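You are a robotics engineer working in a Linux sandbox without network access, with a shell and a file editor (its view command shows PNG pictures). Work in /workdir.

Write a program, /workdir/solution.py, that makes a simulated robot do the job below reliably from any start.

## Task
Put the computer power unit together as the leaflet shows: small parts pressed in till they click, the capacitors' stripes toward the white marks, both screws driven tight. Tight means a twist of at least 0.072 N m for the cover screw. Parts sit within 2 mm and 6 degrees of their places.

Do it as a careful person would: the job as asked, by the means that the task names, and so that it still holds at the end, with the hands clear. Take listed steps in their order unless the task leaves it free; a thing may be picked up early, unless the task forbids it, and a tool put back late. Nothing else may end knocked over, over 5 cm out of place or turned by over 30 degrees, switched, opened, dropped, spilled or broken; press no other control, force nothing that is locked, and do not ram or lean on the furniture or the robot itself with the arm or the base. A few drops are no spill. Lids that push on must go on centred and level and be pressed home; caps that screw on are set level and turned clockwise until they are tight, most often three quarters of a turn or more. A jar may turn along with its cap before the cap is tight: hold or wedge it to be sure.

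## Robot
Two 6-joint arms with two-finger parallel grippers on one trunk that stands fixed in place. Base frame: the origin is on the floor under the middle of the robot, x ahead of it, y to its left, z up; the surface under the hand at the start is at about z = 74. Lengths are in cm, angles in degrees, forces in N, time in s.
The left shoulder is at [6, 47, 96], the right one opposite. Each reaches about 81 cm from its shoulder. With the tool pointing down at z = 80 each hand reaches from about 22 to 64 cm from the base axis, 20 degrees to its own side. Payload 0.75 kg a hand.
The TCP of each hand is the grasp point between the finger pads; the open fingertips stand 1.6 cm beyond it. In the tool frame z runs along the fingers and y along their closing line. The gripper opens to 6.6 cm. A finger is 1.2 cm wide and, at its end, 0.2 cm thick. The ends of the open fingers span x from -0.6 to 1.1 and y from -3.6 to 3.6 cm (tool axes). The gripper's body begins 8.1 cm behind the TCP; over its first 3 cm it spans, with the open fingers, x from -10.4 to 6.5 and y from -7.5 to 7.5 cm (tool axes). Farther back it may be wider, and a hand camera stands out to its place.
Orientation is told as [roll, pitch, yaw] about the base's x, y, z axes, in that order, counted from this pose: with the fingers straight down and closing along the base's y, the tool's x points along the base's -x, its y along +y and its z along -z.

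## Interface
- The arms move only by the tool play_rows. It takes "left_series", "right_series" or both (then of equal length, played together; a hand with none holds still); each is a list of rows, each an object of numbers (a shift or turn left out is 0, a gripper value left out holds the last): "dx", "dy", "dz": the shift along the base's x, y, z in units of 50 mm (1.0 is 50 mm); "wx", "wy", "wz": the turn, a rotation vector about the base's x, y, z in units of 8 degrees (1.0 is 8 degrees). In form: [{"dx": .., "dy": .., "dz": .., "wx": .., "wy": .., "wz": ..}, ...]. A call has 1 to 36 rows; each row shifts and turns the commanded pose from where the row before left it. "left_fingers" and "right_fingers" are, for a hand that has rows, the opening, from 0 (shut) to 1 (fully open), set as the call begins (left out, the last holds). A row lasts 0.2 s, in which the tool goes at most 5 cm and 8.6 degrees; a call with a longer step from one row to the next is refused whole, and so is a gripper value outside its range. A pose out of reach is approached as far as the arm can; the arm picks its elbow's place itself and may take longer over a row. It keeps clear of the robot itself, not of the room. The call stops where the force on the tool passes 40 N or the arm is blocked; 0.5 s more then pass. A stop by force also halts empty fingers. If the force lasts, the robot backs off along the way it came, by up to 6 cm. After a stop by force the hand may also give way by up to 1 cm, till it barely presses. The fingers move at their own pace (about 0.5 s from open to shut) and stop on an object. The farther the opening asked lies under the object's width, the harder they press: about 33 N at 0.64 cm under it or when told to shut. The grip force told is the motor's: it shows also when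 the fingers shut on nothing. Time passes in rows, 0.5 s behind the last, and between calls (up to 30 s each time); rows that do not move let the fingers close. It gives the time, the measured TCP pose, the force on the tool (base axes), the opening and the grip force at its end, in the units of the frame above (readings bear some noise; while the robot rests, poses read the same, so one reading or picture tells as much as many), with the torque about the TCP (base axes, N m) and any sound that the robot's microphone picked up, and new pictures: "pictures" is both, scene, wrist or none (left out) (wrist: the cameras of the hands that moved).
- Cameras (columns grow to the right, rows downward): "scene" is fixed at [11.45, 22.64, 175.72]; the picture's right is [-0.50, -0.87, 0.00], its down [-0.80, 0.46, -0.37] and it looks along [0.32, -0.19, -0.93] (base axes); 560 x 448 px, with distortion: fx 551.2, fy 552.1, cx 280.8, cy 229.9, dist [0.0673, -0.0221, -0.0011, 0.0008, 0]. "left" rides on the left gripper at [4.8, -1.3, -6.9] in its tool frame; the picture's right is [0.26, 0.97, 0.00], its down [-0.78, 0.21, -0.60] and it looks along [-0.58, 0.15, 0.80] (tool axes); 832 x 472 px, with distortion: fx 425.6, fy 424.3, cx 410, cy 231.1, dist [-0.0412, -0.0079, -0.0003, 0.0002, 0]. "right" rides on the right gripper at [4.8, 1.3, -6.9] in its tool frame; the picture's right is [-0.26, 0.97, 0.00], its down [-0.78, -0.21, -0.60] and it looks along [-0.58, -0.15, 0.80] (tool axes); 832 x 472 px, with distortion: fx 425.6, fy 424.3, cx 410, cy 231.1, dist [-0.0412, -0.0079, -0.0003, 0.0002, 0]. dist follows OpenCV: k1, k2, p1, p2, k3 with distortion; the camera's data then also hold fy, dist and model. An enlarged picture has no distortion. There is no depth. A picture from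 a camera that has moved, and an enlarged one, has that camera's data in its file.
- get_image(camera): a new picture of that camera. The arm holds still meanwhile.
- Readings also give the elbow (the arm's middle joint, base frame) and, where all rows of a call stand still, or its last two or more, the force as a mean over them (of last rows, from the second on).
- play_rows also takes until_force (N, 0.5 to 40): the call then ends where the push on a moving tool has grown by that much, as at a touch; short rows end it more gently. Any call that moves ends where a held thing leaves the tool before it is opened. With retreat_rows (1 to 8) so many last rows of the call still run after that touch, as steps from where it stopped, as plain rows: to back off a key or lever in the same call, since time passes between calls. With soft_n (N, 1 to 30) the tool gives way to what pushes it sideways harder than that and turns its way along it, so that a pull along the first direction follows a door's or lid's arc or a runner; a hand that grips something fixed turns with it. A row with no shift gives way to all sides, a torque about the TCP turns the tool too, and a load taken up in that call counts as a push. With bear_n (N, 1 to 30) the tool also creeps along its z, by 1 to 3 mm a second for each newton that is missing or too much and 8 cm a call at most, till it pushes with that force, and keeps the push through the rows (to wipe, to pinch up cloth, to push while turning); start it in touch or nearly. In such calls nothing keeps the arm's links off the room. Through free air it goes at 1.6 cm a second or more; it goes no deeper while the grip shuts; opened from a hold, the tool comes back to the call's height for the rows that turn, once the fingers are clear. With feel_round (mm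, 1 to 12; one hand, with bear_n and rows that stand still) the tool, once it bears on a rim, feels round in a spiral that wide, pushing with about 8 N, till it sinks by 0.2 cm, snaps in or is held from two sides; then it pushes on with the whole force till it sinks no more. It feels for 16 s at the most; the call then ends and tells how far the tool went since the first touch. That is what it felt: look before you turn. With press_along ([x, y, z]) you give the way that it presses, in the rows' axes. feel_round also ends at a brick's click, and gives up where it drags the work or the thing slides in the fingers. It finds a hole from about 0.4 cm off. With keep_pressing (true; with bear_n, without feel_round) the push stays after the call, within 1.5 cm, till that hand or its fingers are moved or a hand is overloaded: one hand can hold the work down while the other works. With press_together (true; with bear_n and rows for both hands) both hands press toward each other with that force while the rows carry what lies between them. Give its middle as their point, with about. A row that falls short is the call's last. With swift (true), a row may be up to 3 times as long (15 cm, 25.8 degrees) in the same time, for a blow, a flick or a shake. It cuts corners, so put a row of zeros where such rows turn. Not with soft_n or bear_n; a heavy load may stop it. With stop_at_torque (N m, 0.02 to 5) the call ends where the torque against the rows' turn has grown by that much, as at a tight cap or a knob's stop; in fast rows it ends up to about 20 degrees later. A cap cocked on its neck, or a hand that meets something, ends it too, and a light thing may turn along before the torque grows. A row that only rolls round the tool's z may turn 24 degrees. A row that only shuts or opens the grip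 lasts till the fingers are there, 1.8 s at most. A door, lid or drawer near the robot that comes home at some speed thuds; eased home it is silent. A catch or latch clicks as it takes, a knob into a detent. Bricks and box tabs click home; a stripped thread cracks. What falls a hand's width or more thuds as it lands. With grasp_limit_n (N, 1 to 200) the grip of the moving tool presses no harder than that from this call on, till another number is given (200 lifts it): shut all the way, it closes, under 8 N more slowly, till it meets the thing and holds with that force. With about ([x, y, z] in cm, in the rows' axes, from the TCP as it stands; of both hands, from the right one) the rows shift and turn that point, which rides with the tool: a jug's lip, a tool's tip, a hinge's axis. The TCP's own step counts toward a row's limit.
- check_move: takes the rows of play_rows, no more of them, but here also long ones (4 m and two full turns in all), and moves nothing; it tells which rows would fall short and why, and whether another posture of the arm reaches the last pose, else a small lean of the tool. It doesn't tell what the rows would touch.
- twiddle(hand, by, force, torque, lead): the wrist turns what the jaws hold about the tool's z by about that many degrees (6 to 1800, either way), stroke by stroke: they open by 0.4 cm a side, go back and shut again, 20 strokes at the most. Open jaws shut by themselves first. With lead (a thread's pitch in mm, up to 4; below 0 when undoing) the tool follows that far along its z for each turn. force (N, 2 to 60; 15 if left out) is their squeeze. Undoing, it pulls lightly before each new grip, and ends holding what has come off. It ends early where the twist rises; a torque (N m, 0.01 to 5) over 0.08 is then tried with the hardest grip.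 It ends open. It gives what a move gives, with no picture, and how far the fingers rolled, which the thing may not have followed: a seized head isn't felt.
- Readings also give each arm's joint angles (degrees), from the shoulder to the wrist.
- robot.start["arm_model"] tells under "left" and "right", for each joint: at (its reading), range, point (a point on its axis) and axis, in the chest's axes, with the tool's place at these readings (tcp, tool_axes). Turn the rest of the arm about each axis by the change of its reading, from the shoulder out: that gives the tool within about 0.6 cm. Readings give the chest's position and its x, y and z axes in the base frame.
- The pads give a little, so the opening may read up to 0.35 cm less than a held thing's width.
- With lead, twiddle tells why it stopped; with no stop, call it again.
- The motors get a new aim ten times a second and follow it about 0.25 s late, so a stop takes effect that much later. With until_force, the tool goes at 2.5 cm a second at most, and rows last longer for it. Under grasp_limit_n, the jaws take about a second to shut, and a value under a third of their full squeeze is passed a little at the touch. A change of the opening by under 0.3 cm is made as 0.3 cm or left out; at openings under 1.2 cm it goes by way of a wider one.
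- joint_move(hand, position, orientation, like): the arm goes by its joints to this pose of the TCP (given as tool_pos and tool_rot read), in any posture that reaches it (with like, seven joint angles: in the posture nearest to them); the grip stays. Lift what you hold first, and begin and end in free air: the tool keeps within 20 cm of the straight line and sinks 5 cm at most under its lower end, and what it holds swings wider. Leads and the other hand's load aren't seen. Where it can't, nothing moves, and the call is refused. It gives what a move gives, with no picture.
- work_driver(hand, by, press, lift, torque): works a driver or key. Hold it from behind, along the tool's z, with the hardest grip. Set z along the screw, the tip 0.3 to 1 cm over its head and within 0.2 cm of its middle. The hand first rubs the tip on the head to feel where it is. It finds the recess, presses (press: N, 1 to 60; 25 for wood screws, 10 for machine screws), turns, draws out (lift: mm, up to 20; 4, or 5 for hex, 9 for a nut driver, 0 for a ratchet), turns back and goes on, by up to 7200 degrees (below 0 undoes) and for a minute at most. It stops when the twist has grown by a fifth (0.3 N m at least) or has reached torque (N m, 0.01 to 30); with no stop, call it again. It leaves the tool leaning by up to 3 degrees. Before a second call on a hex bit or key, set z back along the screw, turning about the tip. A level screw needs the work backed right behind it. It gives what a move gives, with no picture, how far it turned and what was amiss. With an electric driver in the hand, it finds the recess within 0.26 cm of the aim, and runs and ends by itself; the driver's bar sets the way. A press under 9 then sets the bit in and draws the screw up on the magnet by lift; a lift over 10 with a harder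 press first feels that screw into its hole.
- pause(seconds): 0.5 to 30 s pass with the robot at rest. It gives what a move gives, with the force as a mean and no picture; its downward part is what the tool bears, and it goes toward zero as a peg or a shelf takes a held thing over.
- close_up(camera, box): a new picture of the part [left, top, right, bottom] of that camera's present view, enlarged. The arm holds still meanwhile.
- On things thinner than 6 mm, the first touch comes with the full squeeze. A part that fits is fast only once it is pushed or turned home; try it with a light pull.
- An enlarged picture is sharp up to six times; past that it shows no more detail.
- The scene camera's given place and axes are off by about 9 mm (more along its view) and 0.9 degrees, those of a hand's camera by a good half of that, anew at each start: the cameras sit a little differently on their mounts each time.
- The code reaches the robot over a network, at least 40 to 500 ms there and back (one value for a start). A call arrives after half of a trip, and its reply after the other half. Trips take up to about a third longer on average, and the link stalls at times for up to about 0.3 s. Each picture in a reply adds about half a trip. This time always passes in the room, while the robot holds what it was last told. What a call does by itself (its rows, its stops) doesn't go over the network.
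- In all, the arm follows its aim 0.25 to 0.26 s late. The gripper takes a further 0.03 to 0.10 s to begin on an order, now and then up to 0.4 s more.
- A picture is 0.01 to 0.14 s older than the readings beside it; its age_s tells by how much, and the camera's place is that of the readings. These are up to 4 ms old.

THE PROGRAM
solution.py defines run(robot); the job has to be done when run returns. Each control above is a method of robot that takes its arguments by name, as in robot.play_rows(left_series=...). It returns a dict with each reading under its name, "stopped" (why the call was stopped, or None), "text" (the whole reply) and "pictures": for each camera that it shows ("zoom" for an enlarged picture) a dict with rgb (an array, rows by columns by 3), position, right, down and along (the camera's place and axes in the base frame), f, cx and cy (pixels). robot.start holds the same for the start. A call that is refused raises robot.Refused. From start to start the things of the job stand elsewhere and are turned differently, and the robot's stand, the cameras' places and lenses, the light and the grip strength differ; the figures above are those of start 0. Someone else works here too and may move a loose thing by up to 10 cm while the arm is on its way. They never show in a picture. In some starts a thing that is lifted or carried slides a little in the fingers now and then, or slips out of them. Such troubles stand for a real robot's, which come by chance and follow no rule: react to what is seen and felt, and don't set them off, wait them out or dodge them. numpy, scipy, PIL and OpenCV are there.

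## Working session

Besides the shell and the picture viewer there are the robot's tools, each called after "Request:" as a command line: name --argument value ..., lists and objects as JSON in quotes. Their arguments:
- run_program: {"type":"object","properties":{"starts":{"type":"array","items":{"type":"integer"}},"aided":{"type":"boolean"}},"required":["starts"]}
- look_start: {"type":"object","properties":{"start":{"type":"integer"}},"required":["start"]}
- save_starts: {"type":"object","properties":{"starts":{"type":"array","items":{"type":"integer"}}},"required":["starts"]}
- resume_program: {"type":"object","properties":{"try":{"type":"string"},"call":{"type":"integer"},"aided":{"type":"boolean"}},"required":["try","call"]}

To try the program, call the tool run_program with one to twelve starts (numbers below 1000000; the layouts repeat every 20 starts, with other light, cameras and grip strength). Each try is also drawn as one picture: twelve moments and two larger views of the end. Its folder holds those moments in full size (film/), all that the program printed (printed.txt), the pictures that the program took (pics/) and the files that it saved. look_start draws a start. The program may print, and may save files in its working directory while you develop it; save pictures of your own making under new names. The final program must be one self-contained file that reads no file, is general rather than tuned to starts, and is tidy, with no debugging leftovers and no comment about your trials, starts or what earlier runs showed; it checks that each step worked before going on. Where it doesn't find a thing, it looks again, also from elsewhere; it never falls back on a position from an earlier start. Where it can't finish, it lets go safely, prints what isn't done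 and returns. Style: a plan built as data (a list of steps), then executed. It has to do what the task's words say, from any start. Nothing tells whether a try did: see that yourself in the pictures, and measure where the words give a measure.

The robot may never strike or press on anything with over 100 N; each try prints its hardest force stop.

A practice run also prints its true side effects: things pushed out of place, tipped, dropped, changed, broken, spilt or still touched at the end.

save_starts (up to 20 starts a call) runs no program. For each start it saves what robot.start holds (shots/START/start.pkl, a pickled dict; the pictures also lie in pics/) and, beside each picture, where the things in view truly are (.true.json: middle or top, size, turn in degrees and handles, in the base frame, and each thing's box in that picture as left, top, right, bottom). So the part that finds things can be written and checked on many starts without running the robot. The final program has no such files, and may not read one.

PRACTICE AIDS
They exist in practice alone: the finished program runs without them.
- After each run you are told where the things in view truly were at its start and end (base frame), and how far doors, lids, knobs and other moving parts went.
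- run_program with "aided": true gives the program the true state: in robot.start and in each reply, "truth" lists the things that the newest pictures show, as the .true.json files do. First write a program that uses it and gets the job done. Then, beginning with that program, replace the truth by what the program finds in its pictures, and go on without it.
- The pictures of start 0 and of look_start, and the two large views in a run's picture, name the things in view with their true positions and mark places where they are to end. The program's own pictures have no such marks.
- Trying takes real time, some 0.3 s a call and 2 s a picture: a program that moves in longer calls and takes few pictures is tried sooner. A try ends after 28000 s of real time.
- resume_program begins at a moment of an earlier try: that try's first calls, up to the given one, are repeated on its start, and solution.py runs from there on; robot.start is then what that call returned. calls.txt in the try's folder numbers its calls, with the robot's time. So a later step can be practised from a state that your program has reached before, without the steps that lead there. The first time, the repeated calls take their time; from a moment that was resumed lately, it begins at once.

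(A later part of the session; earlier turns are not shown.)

```bash
cd /workdir && cat src/l_screws.py src/m_plan.py
```

```text
# ---------------------------------------------------------------- screws
# The fingertips run a screw down, which takes many turns; the driver then tightens it. Both work
# in clockwise strokes about the screw's axis, with the hand leaning where the screw is far away.

HEADINGS = np.arange(0, 360, 5)
SPINS = np.array([pose(rotation=turn(angle * Z)) for angle in HEADINGS])
COVER_TOP, SHANK, HEAD_TOP, PITCH, FREE_RUN = 7.76, 1.18, 1.56, 0.07, 2300
TUBE_MOUTH, HANDLE_HEIGHT, HANDLE_WIDTH, DRIVER_LEAN = 7.54, 16.3, 3.3, 55
DRIVING_FORCE, TIGHT_TWIST = 10, 0.2
Stroke = namedtuple('Stroke', 'cost first span')


def about(centre, angle, hold):
    """The tool pose that a hold has on an upright axis through centre, at a heading."""
    return pose(centre, turn(angle * Z)) @ hold


def heading_costs(arm, terrain, centre, hold, opening):
    """How awkward a hold is at each of the headings."""
    tools = pose(centre) @ SPINS @ hold
    joints, cost = arm.joints_for(tools), stance_costs(arm, terrain, tools, opening, 1.0)
    with np.errstate(invalid='ignore'):
        jump = np.abs(joints - np.roll(joints, 1, 0)).max(1)
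        return np.where(jump < 20, cost + (jump / 12)**2, np.inf)


def best_stroke(costs, spans, haste):
    """The stroke that best weighs an easy way and an easy start against a long span."""
    strokes = []
    for span in spans:
        total = np.mean([np.roll(costs, k) for k in range(span // 5 + 1)], 0) + 1.5 * costs + haste / span
        strokes.append(Stroke(total.min(), HEADINGS[np.argmin(total)], span))
    return min(strokes)


def swing(arm, centre, hold, start, end, point=None, force=0.0):
    """Turn a hold about an upright axis from one heading to another, bearing down with a point of the hand if told."""
    angles = np.linspace(start, end, int(abs(end - start) / 6) + 2)[1:]
    path = arm.joints_for(np.array([about(centre, angle, hold) for angle in angles]))
    return arm.follow(path, force > 0, np.array([bearing(arm, point, force, joints) for joints in path]) if force else None)


def hole_of(scene, name):
    """The cover's hole that a screw stands in, in the cover's axes."""
    return np.sign(scene.beliefs[name].mean[0, 3] * SCREW_HOLE[0]) * np.array([*SCREW_HOLE, 0])


def reckon_screw(scene, name, turned):
    """Believe a screw to stand in its hole, as deep as that many degrees have taken it."""
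    height = COVER_TOP - SHANK + max(FREE_RUN - turned, 0) / 360 * PITCH
    scene.put(name, 'cover', scene.pose_of('cover') @ pose(hole_of(scene, name) + height * Z), (0.03, 0.03, 0.05, 0.5, 0.5, 0.5))


def finger_hold(lean):
    """The tool pose for pinching a head on the z axis with the fingertips on z = 0, and the point that pinches."""
    rotation, pinch = tool_rotation(0, lean), FINGERTIP + lean / 70 * X
    rise = (0.5 - abs(lean) / 70) * abs(math.sin(math.radians(lean)))
    return pose(rise * Z - rotation @ pinch, rotation), pinch


def run_down(scene, name):
    """Turn a screw in with the fingertips till it is finger-tight; they slip on it from then on."""
    def centre(height):
        return carry(scene.pose_of('cover'), hole_of(scene, name) + (COVER_TOP + height) * Z)

    def offer(arm, terrain, lean):
        stroke = best_stroke(heading_costs(arm, terrain, centre(0.2), finger_hold(lean)[0], 2.2), range(50, 171, 20), 300)
        return stroke.cost + (lean / 30)**2, stroke, arm, lean

    terrains = [(arm, scene.terrain(arm, [name])) for arm in scene.arms.values()]
    offers = [offer(arm, terrain, lean) for arm, terrain in terrains for lean in (0, 15, -15, 25, -25, 35, -35)]
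    cost, (_, first, span), arm, lean = min(offers, key=lambda entry: entry[0])
    if np.isinf(cost):
        raise Trouble(f'no hand can turn the {name}')
    (hold, pinch), turned, misses = finger_hold(lean), 0.0, 0
    travel(scene, arm, about(centre(2.5), first, hold), 2.2)
    while turned < 1.15 * FREE_RUN:
        reckon_screw(scene, name, turned)
        scene.look(arm, scene.outline_of(name, 1.0), not turned)
        trim(arm, about(centre(0.3), first, hold), pinch, 0.08, 0.25)
        lower(arm, about(centre(-0.2), first, hold), pinch, 2)
        arm.set_opening(0.0, 4)
        gained = 0.0
        if 0.6 < arm.opening < 1.0:
            swing(arm, centre(-0.05), hold, first, first - span, pinch, 2.0)
            gained = span + tip_error(arm, about(centre(0), first - span, hold), pinch)[5]
        arm.set_opening(2.2, 3)
        swing(arm, centre(0.6), hold, first - gained, first)
        turned, misses = turned + max(gained - 5, 0), 0 if gained > 20 else misses + 1
        if misses > 5:
            raise Trouble(f'the fingers get no grip on the {name}')
    glide(arm, about(centre(3.0), first, hold))
    reckon_screw(scene, name, turned)


class Driver(Hold):
    """The screwdriver, held aslant in the right hand. The left hand's camera watches its tip."""

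    def __init__(self, scene, angle):
        """Take the driver from its tube, at a heading that is a given one to within quarter turns, or at any."""
        arm, handle = scene.arms['right'], HANDLE_HEIGHT * Z
        scene.loosen('driver', spread_of(0.2, 0.2, 0.05, 1.5, 1.5, 0))
        if go_and_see(scene, [arm], carry(scene.pose_of('driver'), handle), 24, [Z - Y, Z - X]):
            scene.look(arm, scene.outline_of('driver', 2.0), True, 'driver')
        hold, place = pose(handle, tool_rotation(0, DRIVER_LEAN)) @ pose(-0.2 * X), scene.pose_of('driver')
        costs = heading_costs(arm, scene.terrain(arm), place[:3, 3], hold, 5.0)
        if angle is not None:
            costs += (wrapped(4 * (HEADINGS - angle)) / 8)**2
        self.helper, self.taken_at = scene.arms['left'], HEADINGS[np.argmin(costs)]
        tool = about((0, 0, 0), self.taken_at - heading(place[:3, 0]), hold)
        super().__init__(scene, arm, 'driver', Grasp(tool, handle, tool[:3, 1], HANDLE_WIDTH, HANDLE_WIDTH, 0))
        self.pick()

    def tip(self):
        return self.in_hand()[:3, 3]

    def hold(self):
        """The tool pose that stands the driver upright on the origin."""
        up = self.in_hand()[:3, 2]
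        across = unit(Y - up * up[1])
        rotation = np.array([np.cross(across, up), across, up])
        return pose(-rotation @ self.tip(), rotation)

    def look(self, target, shift, wide=False):
        """Look at the tip and a target under it, allowing that the driver has shifted so much in the hand."""
        scene, arm = self.scene, self.arm
        arm.crept(arm.read, scene.robot.pause(seconds=0.5))
        if not self.grips():
            raise Trouble('the driver has slipped')
        scene.loosen('driver', self.doubt(self.in_hand(), shift) + spread_of(0.03, 0.03, 0.03, 0.1, 0.1, 0.1))
        around = np.vstack([target + corners(*[(-1.5, 1.5)] * 3), scene.pose_of('driver')[:3, 3] + 3 * Z])
        scene.look(self.helper, around, wide, 'driver')

    def watch(self, target):
        """Bring the helper's camera to see the tip over a target from two sides in turn."""
        scene, helper = self.scene, self.helper
        slants = [turn(angle * Z) @ X + rise * Z for angle in range(45, 200, 22) for rise in (0.7, 1.2)]
        choices = sorted((choice for distance in (28, 38) for choice in viewpoints(scene, helper, target, distance, slants)),
                         key=lambda choice: choice[0])
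        ways = [unit((tool @ helper.mount)[:3, 3] - target) for _, _, tool in choices]
        pairs = [(choices[j][0] + choices[k][0] + 40 * max(ways[j] @ ways[k] - 0.8, 0), k, j)
                 for j, k in itertools.combinations(range(len(choices)), 2)]
        scene.loosen('driver', spread_of(0.2, 0.2, 0.2, 0.5, 0.5, 0.1))
        for shift, k in zip((0.7, 0.0), min(pairs, default=())[1:]):
            carry_to(scene, helper, choices[k][2], FULL_OPENING)
            self.look(target, shift, True)

    def seat(self, head, angle):
        """Lower the tip into the recess of the head that head() locates, and press on it."""
        def goal(height):
            return about(head() + height * Z, angle, self.hold())

        for _ in range(6):
            for height in (0.35, 0.15):
                trim(self.arm, goal(height), self.tip(), 0.07, 0.2)
                self.look(head(), 0.03)
            lower(self.arm, goal(-0.45), self.tip())
            self.look(head(), 0.1)
            miss = self.scene.pose_of('driver')[:3, 3] - head()
            if norm(miss[:2]) < 0.15 and miss[2] < 0.05:
                self.arm.follow([self.arm.joints] * 3, True, np.array([bearing(self.arm, self.tip(), DRIVING_FORCE)] * 3))
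                self.look(head(), 0.3)
                return
            glide(self.arm, goal(0.8))
            self.look(head(), 0.15)
        raise Trouble('the driver does not find the recess')

    def twists(self, centre, first, span, force):
        """Turn clockwise in small steps, as far as the arm reaches; yields each heading and the twist read there."""
        hold = self.hold()
        for angle in range(first - 5, first - span - 1, -5):
            if not self.arm.joints_for(about(centre, angle, hold))[2] > UPPER_ARM_BEND + 8:
                return
            swing(self.arm, centre, hold, angle + 5, angle, self.tip(), force)
            yield angle, self.arm.reply['right_moment'][2]

    def stroke(self, head):
        """Drive a screw by one stroke; returns whether it came tight, and how far the hand turned.

        The joints' friction shows in the twist, so the stroke is first made in free air.
        """
        scene, arm = self.scene, self.arm
        costs = heading_costs(arm, scene.terrain(arm), head() + 0.5 * Z, self.hold(), HANDLE_WIDTH)
        cost, first, span = best_stroke(costs, range(30, 131, 10), 400)
        if np.isinf(cost):
            raise Trouble('the driver does not reach the screw')
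        travel(scene, arm, about(head() + 1.5 * Z, first, self.hold()))
        idle = dict(self.twists(head() + 1.5 * Z, first, span, 0.0))
        swing(arm, head() + 1.5 * Z, self.hold(), min(idle, default=first), first)
        self.watch(head())
        self.seat(head, first)
        park(scene, self.helper)
        tight, angle, before = False, first, 0.0
        for angle, twist in self.twists(head() - 0.3 * Z, first, first - min(idle, default=first), DRIVING_FORCE):
            tight = min(twist - idle[angle], before + 0.1) > TIGHT_TWIST
            before = twist - idle[angle]
            if tight:
                break
        arm.follow([arm.joints] * 3, True)
        glide(arm, shifted(arm.tool(), 1.5 * Z))
        return tight, first - angle

    def put_aside(self):
        """Stand the driver in its tube, turned as it was."""
        scene, arm, stand = self.scene, self.arm, np.array([*DRIVER_STAND, 0])

        def goal(height):
            return about(stand + height * Z, self.taken_at, self.hold())

        travel(scene, arm, goal(TUBE_MOUTH + 1.5))
        self.watch(stand + TUBE_MOUTH * Z)
        for _ in range(4):
            trim(arm, goal(TUBE_MOUTH + 0.6), self.tip(), 0.1)
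            lower(arm, goal(TUBE_MOUTH - 0.9), self.tip())
            self.look(stand + TUBE_MOUTH * Z, 0.1)
            miss = scene.pose_of('driver')[:3, 3] - stand
            if norm(miss[:2]) < 0.6 and miss[2] < TUBE_MOUTH - 0.4:
                break
            glide(arm, goal(TUBE_MOUTH + 1.0))
            self.look(stand + TUBE_MOUTH * Z, 0.3)
        else:
            raise Trouble('the driver does not find its tube')
        park(scene, self.helper)
        glide(arm, goal(0.7))
        lower(arm, goal(-0.1), self.tip())
        self.let_go('world')
        glide(arm, shifted(arm.tool(), 4.0 * Z))


def tighten(scene, name):
    """Drive a screw till its twist rises.

    The bit takes the cross only every quarter turn. Where a stroke is shorter than that, the driver
    is taken anew, so that the next stroke goes on where the last one ended.
    """
    angle = None

    def attempt(scene):
        nonlocal angle
        driver = scene.hold or Driver(scene, angle)
        for _ in range(4):
            tight, span = driver.stroke(lambda: carry(scene.pose_of(name), HEAD_TOP * Z))
            if tight or span < 100:
                break
        angle = driver.taken_at + span - 10
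        return tight

    persist(scene, attempt)
# ---------------------------------------------------------------- the plan


def spun(position, count):
    """Seats at one position, turned in so many even steps."""
    return [pose(position, turn(360 * k / count * Z)) for k in range(count)]


SCREW_SEATS = [seat for sign in (1, -1) for seat in spun((sign * SCREW_HOLE[0], sign * SCREW_HOLE[1], COVER_TOP - 0.72), 24)]
SCREW_FITTING = Fitting('cover', SCREW_SEATS, [(0, 0, 1.12), (0, 0, 1.0)], 0.22, 0, None, False)
BOARD_GATES = [(0, -0.5, 8.6), (0, -0.5, 6.2), (0, 0.1, 4.8), (0, 0.1, 2.5), (0, 0, 1.35)]

PLAN = [
    ('look the bench over', get_bearings),
    ('have the first screw within reach', persist, free_up, 'screw 1'),
    ('have the second screw within reach', persist, free_up, 'screw 2'),
    ('set the supply board on its pegs', persist, install, 'board',
     Fitting('case', spun(BOARD_SEAT, 1), BOARD_GATES, 0, 15, None, False)),
    ('press in the fuse', persist, install, 'fuse',
     Fitting('board', spun((*FUSE_CLIPS, 1.07), 1), [(0, 0, 1.05)], 0, 42, (0, 0, 0.31), True)),
    ('press in the choke', persist, install, 'choke',
     Fitting('board', spun((*CHOKE_SOCKET, 0.08), 2), [(0, 0, 0.95)], 0, 54, (0, 0, 3.31), True)),
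    ('press in the control card', persist, install, 'card',
     Fitting('board', spun((*CARD_SLOT, 0.15), 1), [(0, 0, 1.0)], 0, 42, (0, 0, 4.63), True)),
    ('press in the first capacitor', persist, install, 'capacitor 1',
     Fitting('board', spun((*RINGS[1], 0.08), 1), [(0, 0, 0.87)], 0, 42, (0, 0, 4.0), True)),
    ('press in the second capacitor', persist, install, 'capacitor 2',
     Fitting('board', spun((*RINGS[0], 0.08), 1), [(0, 0, 0.87)], 0, 42, (0, 0, 4.0), True)),
    ('slide in the fan', persist, install, 'fan',
     Fitting('case', spun((*FAN_SLOT, 0.25), 1), [(0, 0.45, 8.7), (0, 0.05, 5.3)], 1.4, 20, (0, 0, 8.02), False)),
    ('put on the cover', persist, install, 'cover',
     Fitting('case', spun(COVER_SEAT, 2), [(0, 0, 8.3), (0, 0, 1.2)], 0, 10, None, False)),
    ('set the first screw in its hole', persist, install, 'screw 1', SCREW_FITTING),
    ('run the first screw down', run_down, 'screw 1'),
    ('set the second screw in its hole', persist, install, 'screw 2', SCREW_FITTING),
    ('run the second screw down', run_down, 'screw 2'),
    ('drive the first screw tight', tighten, 'screw 1'),
    ('drive the second screw tight', tighten, 'screw 2'),
    ('put the driver back', persist, hands_empty),
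]


def leave(scene):
    """Get the hands empty and clear of the work."""
    for step, argument in [(persist, hands_empty)] + [(park, arm) for arm in scene.arms.values()]:
        try:
            step(scene, argument)
        except (Trouble, scene.robot.Refused) as trouble:
            print(f'The hands are not clear: {trouble}.')


def carry_out(scene, steps):
    for number, (title, step, *arguments) in enumerate(steps):
        try:
            step(scene, *arguments)
        except (Trouble, scene.robot.Refused) as trouble:
            print(f'Could not {title}: {trouble}.')
            print('Not done:', '; '.join(step[0] for step in steps[number:]) + '.')
            break
        print(f'Done: {title}.')
    for doubt in scene.doubts:
        print(f'Unsure: {doubt}.')
    leave(scene)


def run(robot):
    carry_out(Scene(robot), PLAN)
```

```bash
cd /workdir && cat src/i_grasp.py src/j_moving.py
```

```text
# ---------------------------------------------------------------- choosing grasps

# The fingers close on point along one of the axes, or turned from it by one of the skews about the way up.
# Their tips go one of the depths past it, with the pads off centre by one of the slides, and they lean
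# about the closing line by up to lean. They need a span between them, and end up a width apart.
Grip = namedtuple('Grip', 'point axes width depths lean slides up skews', defaults=((0.0,), Z, (0,)))
Grasp = namedtuple('Grasp', 'tool point axis width span cost')
Move = namedtuple('Move', 'arm grasp target final')

BESIDE_STRIPE = [turn(angle * Z) @ Y for angle in (0, -15, 15, -30, 30, -45, 45)]
GRIPS = {
    'board': [Grip((-0.09, -0.64, 2.9), [X], 2.92, (0.7,), 45)],
    'fuse': [Grip((0, 0, 0), [turn(angle * Y) @ X for angle in (0, -10, 10, -20, 20)], 0.62, (0.45, 0.2), 30)],
    'choke': [Grip((0, 0, 1.95), [X], 2.66, (0.5, 0.25, 0.1), 45), Grip((0, 0, 2.75), [Y], 1.1, (1.05, 0.75, 0.5), 30)],
    'card': [Grip((0, 0, 3.7), [X], 0.52, (0.7, 0.14), 45)],
    'capacitor': [Grip((0, 0, 3.0), BESIDE_STRIPE, 2.14, (0.6, 0.35), 45)],
    'fan': [Grip((0, 0, 7.5), [Y], 2.52, (0.5, 0.25), 45)],
    'cover': [Grip((0, 0, 8.7), [X], 4.25, (0.65, 0.45), 37.5)],
    'screw': [Grip((0, 0, 1.33), [X], 0.9, (0.3, 0.2), 0, (0.0, -0.3, 0.3))],
}
PAD_MIDDLE, FINGER_END, LEAST_PLAY = 0.3, 1.6, 0.35
FINGERTIP = np.array([PAD_MIDDLE, 0, FINGER_END])
STEEPEST_LEAN, RESTAGING, CRAMPED = 60, 2.5, 5.0
COVER_SEAT = (0, 0, 0.7)


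def is_upright(place):
    return place[2, 2] > 0.9


def grips_on(kind, place, rough):
    """The grips on a part. One that lies can also be taken across and along, or roughly across."""
    grips, mesh, up = GRIPS[kind], MESHES[kind], place[2, :3]
    if is_upright(place):
        return grips
    across, along = unit(np.cross(up, Z)), unit(Z - up * up[2])
    top = grips[0]._replace(axes=[across], width=np.ptp(mesh.points @ across), lean=STEEPEST_LEAN, up=up)
    if not rough:
        return [*grips, top, top._replace(point=mesh.middle, axes=[along], width=np.ptp(mesh.points @ along))]
    points = [top.point] + [(0, 0, 2.0), (0, 0, 0.9)] * (kind == 'capacitor')
    rolled = [turn(angle * along) @ across for angle in range(-21, 22, 7)]
    return [top._replace(point=point, axes=rolled, depths=(0.35, 0.2, 0.05), skews=range(-40, 41, 8)) for point in points]


def grasps_of(kind, place, rough=False):
    """Poses of the tool in a part's own axes."""
    grasps = []
    for grip in grips_on(kind, place, rough):
        leans = np.arange(-grip.lean, grip.lean + 1, 7.5)
        for axis, lean, sign, skew in itertools.product(grip.axes, leans, (1, -1), grip.skews):
            side, along = sign * axis, turn(lean * axis) @ unit(axis * (axis @ grip.up) - grip.up)
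            rotation = turn(skew * grip.up) @ np.c_[np.cross(side, along), side, along]
            span = grip.width + MESHES[kind].radius * abs(skew) / 72
            for (rank, depth), slide in itertools.product(enumerate(grip.depths), grip.slides):
                tool = pose(grip.point - rotation @ (FINGERTIP + (slide, 0, -depth)), rotation)
                cost = 0.3 * rank + abs(slide) + (skew / 20)**2
                grasps.append(Grasp(tool, np.array(grip.point), side, grip.width, span, cost))
    return grasps


def grasp_costs(arm, terrain, places, grasps, lift):
    """How awkward each grasp is for a part at each of these places; infinite where it cannot be."""
    tools = places[:, None] @ np.array([grasp.tool for grasp in grasps])
    leans = np.degrees(np.arccos(np.clip(-tools[..., 2, 2], -1, 1)))
    cost = (leans / 45)**4 + (leans / 60)**2 + (tools[..., 2, 1] / 0.4)**2
    cost[(leans > STEEPEST_LEAN + 5) | (np.abs(tools[..., 2, 1]) > 0.4)] = np.inf
    for tool in arm.failed_poses:
        cost[(np.abs(tools - tool)[..., :3].max((-1, -2)) < 0.1) & (np.abs(tools - tool)[..., 3].max(-1) < 1.5)] += 3
    spans = np.array([grasp.span for grasp in grasps]) + np.zeros(cost.shape)
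    for span in np.unique(spans):
        rows, columns = np.nonzero(np.isfinite(cost) & (spans == span))
        for first in range(0, len(rows), 2000):
            mine = rows[first:first + 2000], columns[first:first + 2000]
            cost[mine] += stance_costs(arm, terrain, tools[mine], min(span + 2 * LEAST_PLAY, FULL_OPENING), lift)
    return cost


def stance_costs(arm, terrain, tools, opening, lift):
    """How awkward and how cramped each of a stack of tool poses is, to be held and to be lifted from."""
    joints = arm.joints_for(tools)
    cost = 0.5 * (strain(joints) + strain(arm.joints_for(tools + lift * np.outer(np.r_[Z, 0], (0, 0, 0, 1)))))
    outline = hand_outline(opening)
    fine = np.flatnonzero(np.isfinite(cost))
    cost[fine[terrain.forearm_clearance(arm, joints[fine]) < 0]] = np.inf
    cramped = np.flatnonzero(np.isfinite(cost))
    for extra, penalty in ((2, 0.3), (1, 1.0), (0, 4.0), (-1, np.inf)):
        raised = outline - np.outer(outline[:, 3] == 0, (0, 0, 0.8 * (MARGINS[max(extra, 0)] - MARGINS[0]), 0))
        cramped = cramped[terrain.clearance(tools[cramped], raised, extra) < 0]
        cost[cramped] += penalty
    return cost


def staging_places(kind, terrain, place):
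    """Poses in which a part can be set down on free stretches of the bench: as it rests now, or stood up."""
    rests = [lying(kind, place[:3, :3])] * (not is_upright(place)) + [rest for rest in LOOSE[kind][1] if is_upright(rest)]
    free = cv2.distanceTransform(np.uint8(np.abs(terrain.heights) < 0.05), cv2.DIST_L2, 3) * terrain.CELL
    free, places = np.minimum(cv2.blur(free, (5, 5)), 4.5), []
    points = surface_points(MESHES[kind], 60)[0]
    while True:
        _, room, _, (column, row) = cv2.minMaxLoc(free)
        if room < 1.8:
            return np.array(places).reshape(-1, 4, 4)
        cv2.circle(free, (column, row), 55, 0, -1)
        spot = (*(terrain.CORNER + terrain.CELL * np.array([row, column])), 0)
        for place in [pose(spot, turn(yaw * Z)) @ rest for rest in rests for yaw in range(0, 360, 20)]:
            if terrain.grown[(2, *terrain.cells(carry(place, points)))].max() < 0.8 * MARGINS[2] + 0.05:
                places.append(place)


def costs_for_both(scene, places, grasps, lift=3.0, **changes):
    """The costs of grasps for the left arm and, in further columns, for the right one."""
    return np.hstack([grasp_costs(arm, scene.terrain(arm, **changes), places, grasps, lift) for arm in scene.arms.values()])


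def cheapest_move(scene, here, grasps, targets, ways, finals):
    """The cheapest of some ways, by target and grasp, that keeps the arm off the robot's body; None if there is none."""
    for _ in range(150):
        row, column = np.unravel_index(np.argmin(ways), ways.shape)
        arm, grasp = list(scene.arms.values())[column // len(grasps)], grasps[column % len(grasps)]
        if np.isinf(ways[row, column]):
            break
        if not arm.may_reach(arm.joints_for(here @ grasp.tool)):
            ways[:, column] = np.inf
        elif not arm.may_reach(arm.joints_for(targets[row] @ grasp.tool)):
            ways[row, column] = np.inf
        else:
            return Move(arm, grasp, targets[row], row < finals)
    return None


def plan_move(scene, name, goals, lift):
    """The first move on the cheapest way of a part to one of its goals, set down in between where need be."""
    def onward(place):
        return 0 if is_upright(place) or kind in ('screw', 'card') else np.inf

    kind, here = kind_of(name), scene.pose_of(name)
    grasps = grasps_of(kind, here)
    taking = np.tile([grasp.cost for grasp in grasps], len(SIDES))
    start = costs_for_both(scene, here[None], grasps)[0] + taking
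    ends = costs_for_both(scene, goals, grasps, lift, without=[name], added=[(MESHES[kind], goals[0])])
    targets, ways = goals, start + ends + onward(here)
    if start.min() > CRAMPED and not is_upright(here):
        return None
    if ways.min() > start.min() + ends.min() + RESTAGING:
        places = staging_places(kind, scene.terrain(scene.arms['left'], [name]), here)
        stops = costs_for_both(scene, places, grasps, without=[name])
        stops += 0.01 * np.linalg.norm(places[:, :3, 3] - here[:3, 3], axis=1)[:, None]
        again = stops + taking + RESTAGING
        rest = direct = (again + ends.min(0)).min(1) + [onward(place) for place in places]
        for _ in range(2):
            rest = np.minimum(direct, (again + (stops + rest[:, None]).min(0, initial=np.inf)).min(1))
        targets, ways = np.vstack([goals, places]), np.vstack([ways, start + stops + rest[:, None]])
    return cheapest_move(scene, here, grasps, targets, ways, len(goals))


def plan_fetch(scene, name):
    """The easiest way just to take a part up."""
    here = scene.pose_of(name)
    grasps = grasps_of(kind_of(name), here) + grasps_of(kind_of(name), here, True)
    ways = costs_for_both(scene, here[None], grasps) + np.tile([grasp.cost for grasp in grasps], len(SIDES))
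    move = cheapest_move(scene, here, grasps, [here], ways, 0)
    if move is None:
        raise Trouble(f'no hand can take the {name}')
    return move


def handiness(scene, name, places):
    """For each place, the cost of the easiest square grasp on a part there once the unit is shut."""
    shut = [(MESHES['cover'], scene.pose_of('case') @ pose(COVER_SEAT))]
    return np.array([costs_for_both(scene, place[None], grasps_of(kind_of(name), place), without=[name], added=shut).min()
                     for place in places])
# ---------------------------------------------------------------- moving

PARKED = pose((28, 48, 110), tool_rotation(0))


def for_side(tool, side):
    """A pose of the left hand in the base frame, mirrored where it is for the right one."""
    mirror = np.diag([1, SIDES[side], 1, 1])
    return mirror @ tool @ mirror


def swing_high(arm, tool):
    """Go to a pose in the base frame that lies high over the table, before anything is known."""
    raised = arm.kinematics.backward(shifted(arm.reading, max(0.0, 106 - arm.reading[2, 3]) * Z))
    raised = raised if np.isfinite(raised).all() else arm.joints - (0, 10, 0, 0, 0, 0)
    if not arm.follow([*arch(arm.joints, raised, 0), *arch(raised, arm.kinematics.backward(for_side(tool, arm.side)), 3)]):
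        raise Trouble(f'the {arm.side} arm cannot move freely')


def carry_to(scene, arm, goal, opening=None):
    """Take a hand, and what it holds, to a pose by a way that is clear."""
    outline, hold = hand_outline(arm.opening), scene.hold
    if opening is not None:
        outline = np.vstack([outline, hand_outline(opening)[:2 * len(FINGER)]])
    if hold and hold.arm is arm:
        mesh = MESHES[kind_of(hold.name)]
        points = carry(hold.in_hand(), surface_points(mesh, int(45 * mesh.radius))[0])
        outline = np.vstack([outline, np.c_[points, np.ones(len(points))]])
    path = way_to(arm, goal, scene.terrain(arm), outline)
    if path is None:
        raise Trouble(f'the {arm.side} hand finds no clear way')
    fingers = {} if opening is None else {arm.side + '_fingers': min(opening / FULL_OPENING, 1.0)}
    stretching = np.flatnonzero(np.diff([joints[2] < 50 for joints in path], prepend=arm.joints[2] < 50))
    for leg in np.split(path, stretching[:1]):
        if len(leg) and not arm.follow(list(leg), **fingers):
            raise Trouble(f'the {arm.side} hand was stopped on its way')


def park(scene, arm):
    if norm(gap(arm.reading, for_side(PARKED, arm.side))[:3]) > 8:
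        carry_to(scene, arm, arm.ends()[0] @ for_side(PARKED, arm.side))


def travel(scene, arm, goal, opening=None):
    """Take a hand to a pose once the other hand has left the bench."""
    for other in scene.arms.values():
        if other is not arm:
            park(scene, other)
    carry_to(scene, arm, goal, opening)


def tip_error(arm, goal, point):
    """The step that is left to the goal, for a point given in the tool's axes."""
    return gap(arm.tool() @ pose(point), goal @ pose(point))


def glide(arm, goal, pace=0.5):
    """Move the hand straight to a pose nearby; tells whether nothing stopped it."""
    return arm.follow(straight(arm, arm.tool(), goal, pace))


def inch(arm, step, point, shoulder, rows=1, **options):
    """Make a small step with the wrist, which is finest, and with the shoulder if told; the other joints stay stuck."""
    used, weights = [1, 3, 4, 5][not shoulder:], np.array([1, 1, 1 if shoulder else 0.1, 0.02, 0.02, 0.05])
    effect, change = lever(arm.tool()[:3, :3] @ point) @ arm.jacobian(), np.zeros(6)
    change[used] = np.linalg.lstsq(effect[:, used] * weights[:, None], step * weights, rcond=None)[0]
    return arm.follow([arm.joints + change * (k + 1) / rows for k in range(rows)], fine=True, **options)


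def lower(arm, goal, point, rows=4):
    """Let a point of the hand down to a goal that it may touch something on the way to."""
    return inch(arm, tip_error(arm, goal, point), point, True, rows, touching=True)


def trim(arm, goal, point, tolerance, height=0.25):
    """Bring a point of the hand to its goal, within a tolerance sideways and another in height."""
    for _ in range(10):
        error = tip_error(arm, goal, point)
        if norm(error[:2]) > 0.6 or abs(error[2]) > 1.5 or norm(error[3:]) > 2.0:
            glide(arm, goal)
        elif norm(error[:2]) > tolerance or abs(error[2]) > height:
            inch(arm, 0.85 * error, point, abs(error[2]) > height, 1 + int(abs(error[2]) / 0.3))
        else:
            break


def bearing(arm, point, force, joints=None):
    """The lead of the joints that makes a point of the hand push down with a force."""
    effect = lever(arm.tool(joints)[:3, :3] @ point) @ arm.jacobian(joints)
    return -np.degrees(effect[2]) * force / 100 / STIFFNESS


def press(arm, point, most):
    """Push down with a point of the hand, harder and harder, till a snap is heard.

    The robot stops a push at 40 N, so the hardest ones are short.
    """
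    clicks, resting = arm.clicks, arm.joints + arm.lead
    for force in (5, 10, 15, 20, 25, 30, 42, 54):
        if force > most or arm.clicks > clicks:
            break
        pushing = resting + bearing(arm, point, force)
        arm.play([pushing] * 3 if force <= 30 else [resting] * 3 + [pushing] * 2 + [resting])
    arm.play([resting] * 2)


# ---------------------------------------------------------------- looking round

OVERVIEWS = [pose((25, 20, 113), tool_rotation(-15, -10)), pose((30, 16, 112), tool_rotation(-5, -5))]
SURVEY_SPOTS = {'left': [(7, 30), (-8, 28), (10, 8), (-9, 6)], 'right': [(-9, -6), (10, -8), (9, -30), (-7, -22)]}
PARTS = ['board', 'cover', 'fan', 'capacitor 1', 'capacitor 2', 'choke', 'card', 'fuse', 'screw 1', 'screw 2']
VIEW_ROTATIONS = np.array([tool_rotation(yaw, lean, roll) for yaw in range(-180, 180, 20)
                           for lean in (-36, -24, -12, 0, 12, 24, 36) for roll in (-15, 0, 15)])
NUDGED = spread_of(0.06, 0.06, 0.03, 0.7, 0.7, 1.5)


def poses_with(point, target):
    """Tool poses of many rotations that bring a point of the hand to a target."""
    tools = np.tile(np.eye(4), (len(VIEW_ROTATIONS), 1, 1))
    tools[:, :3, :3], tools[:, :3, 3] = VIEW_ROTATIONS, target - VIEW_ROTATIONS @ point
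    return tools


def viewpoints(scene, arm, target, distance, slants):
    """For each slant, the handiest poses from which a hand's camera sees a point from about that way."""
    terrain, ray = scene.terrain(arm), unit(FINGERTIP - arm.mount[:3, 3])
    tools = poses_with(arm.mount[:3, 3] + distance * ray, target)
    joints = arm.joints_for(tools)
    cost = strain(joints) + 0.004 * np.abs(joints - arm.joints).sum(1)
    fine = np.flatnonzero(np.isfinite(cost))
    fine = fine[(terrain.clearance(tools[fine], hand_outline(FULL_OPENING), 3) > 0)
                & (terrain.forearm_clearance(arm, joints[fine]) > 0)]
    tools = tools[fine]
    cost = cost[fine] + 12 * ~scene.terrain(arm, ['driver']).in_sight((tools @ arm.mount)[:, :3, 3], target)
    choices = []
    for slant in slants:
        total = cost + (np.degrees(np.arccos(np.clip(-tools[:, :3, :3] @ ray @ unit(slant), -1, 1))) / 18)**2
        choices += [(total[k], arm, tools[k]) for k in np.argsort(total)[:4]]
    return choices


def go_and_see(scene, arms, target, distance, slants=(Z,)):
    """Bring the handiest of these hands to where it sees a point; returns that arm, or None."""
    choices = [choice for arm in arms for choice in viewpoints(scene, arm, np.asarray(target, float), distance, slants)]
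    for _, arm, tool in sorted(choices, key=lambda choice: choice[0]):
        if arm.may_reach(arm.joints_for(tool)):
            travel(scene, arm, tool, FULL_OPENING)
            return arm
    return None


def take_stock(scene, arm, fit):
    """Forget the loose parts that a wide view shows to be gone, and look in it for those that are missing."""
    if not scene.registered(fit):
        return
    for name in PARTS:
        share, count = fit.support(name)
        if count > 25 and share < 0.3 and scene.beliefs[name].parent == 'world':
            scene.forget(name)
    given_up = set()
    for name in PARTS:
        if name not in scene.beliefs and kind_of(name) not in given_up and not spot_part(scene, arm, fit.views[0], name):
            given_up.add(kind_of(name))


def look_down(scene, arms, spot, distance=27, slant=Z):
    arm = go_and_see(scene, arms, spot, distance, [slant])
    if arm:
        take_stock(scene, arm, scene.look(arm))


def get_bearings(scene):
    """Calibrate each hand's camera high over the bench, find the bench with it, and look the bench over."""
    swing_high(scene.arms['right'], PARKED)
    for arm in scene.arms.values():
        for tool in OVERVIEWS:
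            swing_high(arm, tool)
            try:
                fit = scene.register(arm, scene.calibrate_camera(arm))
                break
            except Trouble:
                if tool is OVERVIEWS[-1]:
                    raise
        take_stock(scene, arm, fit)
        for spot in SURVEY_SPOTS[arm.side]:
            look_down(scene, [arm], (*spot, 0))
        park(scene, arm)


def top_of(scene, name):
    """The middle of a part's top, where it is or was last seen."""
    place, mesh = scene.pose_of(name) if name in scene.beliefs else scene.last_seen[name], MESHES[kind_of(name)]
    return np.r_[carry(place, mesh.middle)[:2], carry(place, mesh.points)[:, 2].max() - 0.3]


def find(scene, name):
    """Make sure from above that a part is where it was; if it or a tall part has gone, search the bench."""
    def lost():
        return bool({name, *TALL_PARTS} - set(scene.beliefs))

    near = top_of(scene, name) if name in scene.beliefs or name in scene.last_seen else np.zeros(3)
    near[2] = near[2] * (name in scene.beliefs)
    look_down(scene, scene.arms.values(), near)
    spots = sorted(corners((-10, 1, 12), range(-32, 33, 13), [0]), key=lambda spot: norm(spot - near))
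    for slant, spot in itertools.product((Z, Z + 0.5 * Y), spots):
        if not lost():
            return
        look_down(scene, scene.arms.values(), spot, 25, slant)
    if lost():
        raise Trouble(f'the {name} is not to be found')


def see_resting(scene, arm, name, wide=True):
    """Look at a part that lies free, and make sure that it is still there."""
    scene.loosen(name, NUDGED)
    fit = scene.look(arm, scene.outline_of(name, 2.0), wide, name)
    if fit.support(name)[0] < 0.5:
        if scene.beliefs[name].parent == 'world' and name in PARTS:
            scene.forget(name)
        raise Trouble(f'the {name} is not where it was')
    return fit


def examine(scene, name):
    """Look at the marked face of a fan or capacitor, to tell which way round it is."""
    face = scene.pose_of(name)[:3, 1 if name == 'fan' else 2]
    slants = [Z] if abs(face[2]) > 0.7 else [Z + face, Z - face]
    for distance in (15, 19, 23):
        arm = go_and_see(scene, scene.arms.values(), top_of(scene, name), distance + MESHES[kind_of(name)].radius, slants)
        views = see_resting(scene, arm, name).views if arm else None
        place = facing_shown(scene, views[-1], name) if arm else None
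        if place is not None:
            scene.put(name, scene.beliefs[name].parent, place, (0.08, 0.08, 0.08, 2, 2, 2))
            scene.adopt(arm, scene.fit(arm, views).refine(5, 4))
            return
    raise Trouble(f'no picture shows which way round the {name} is')
```

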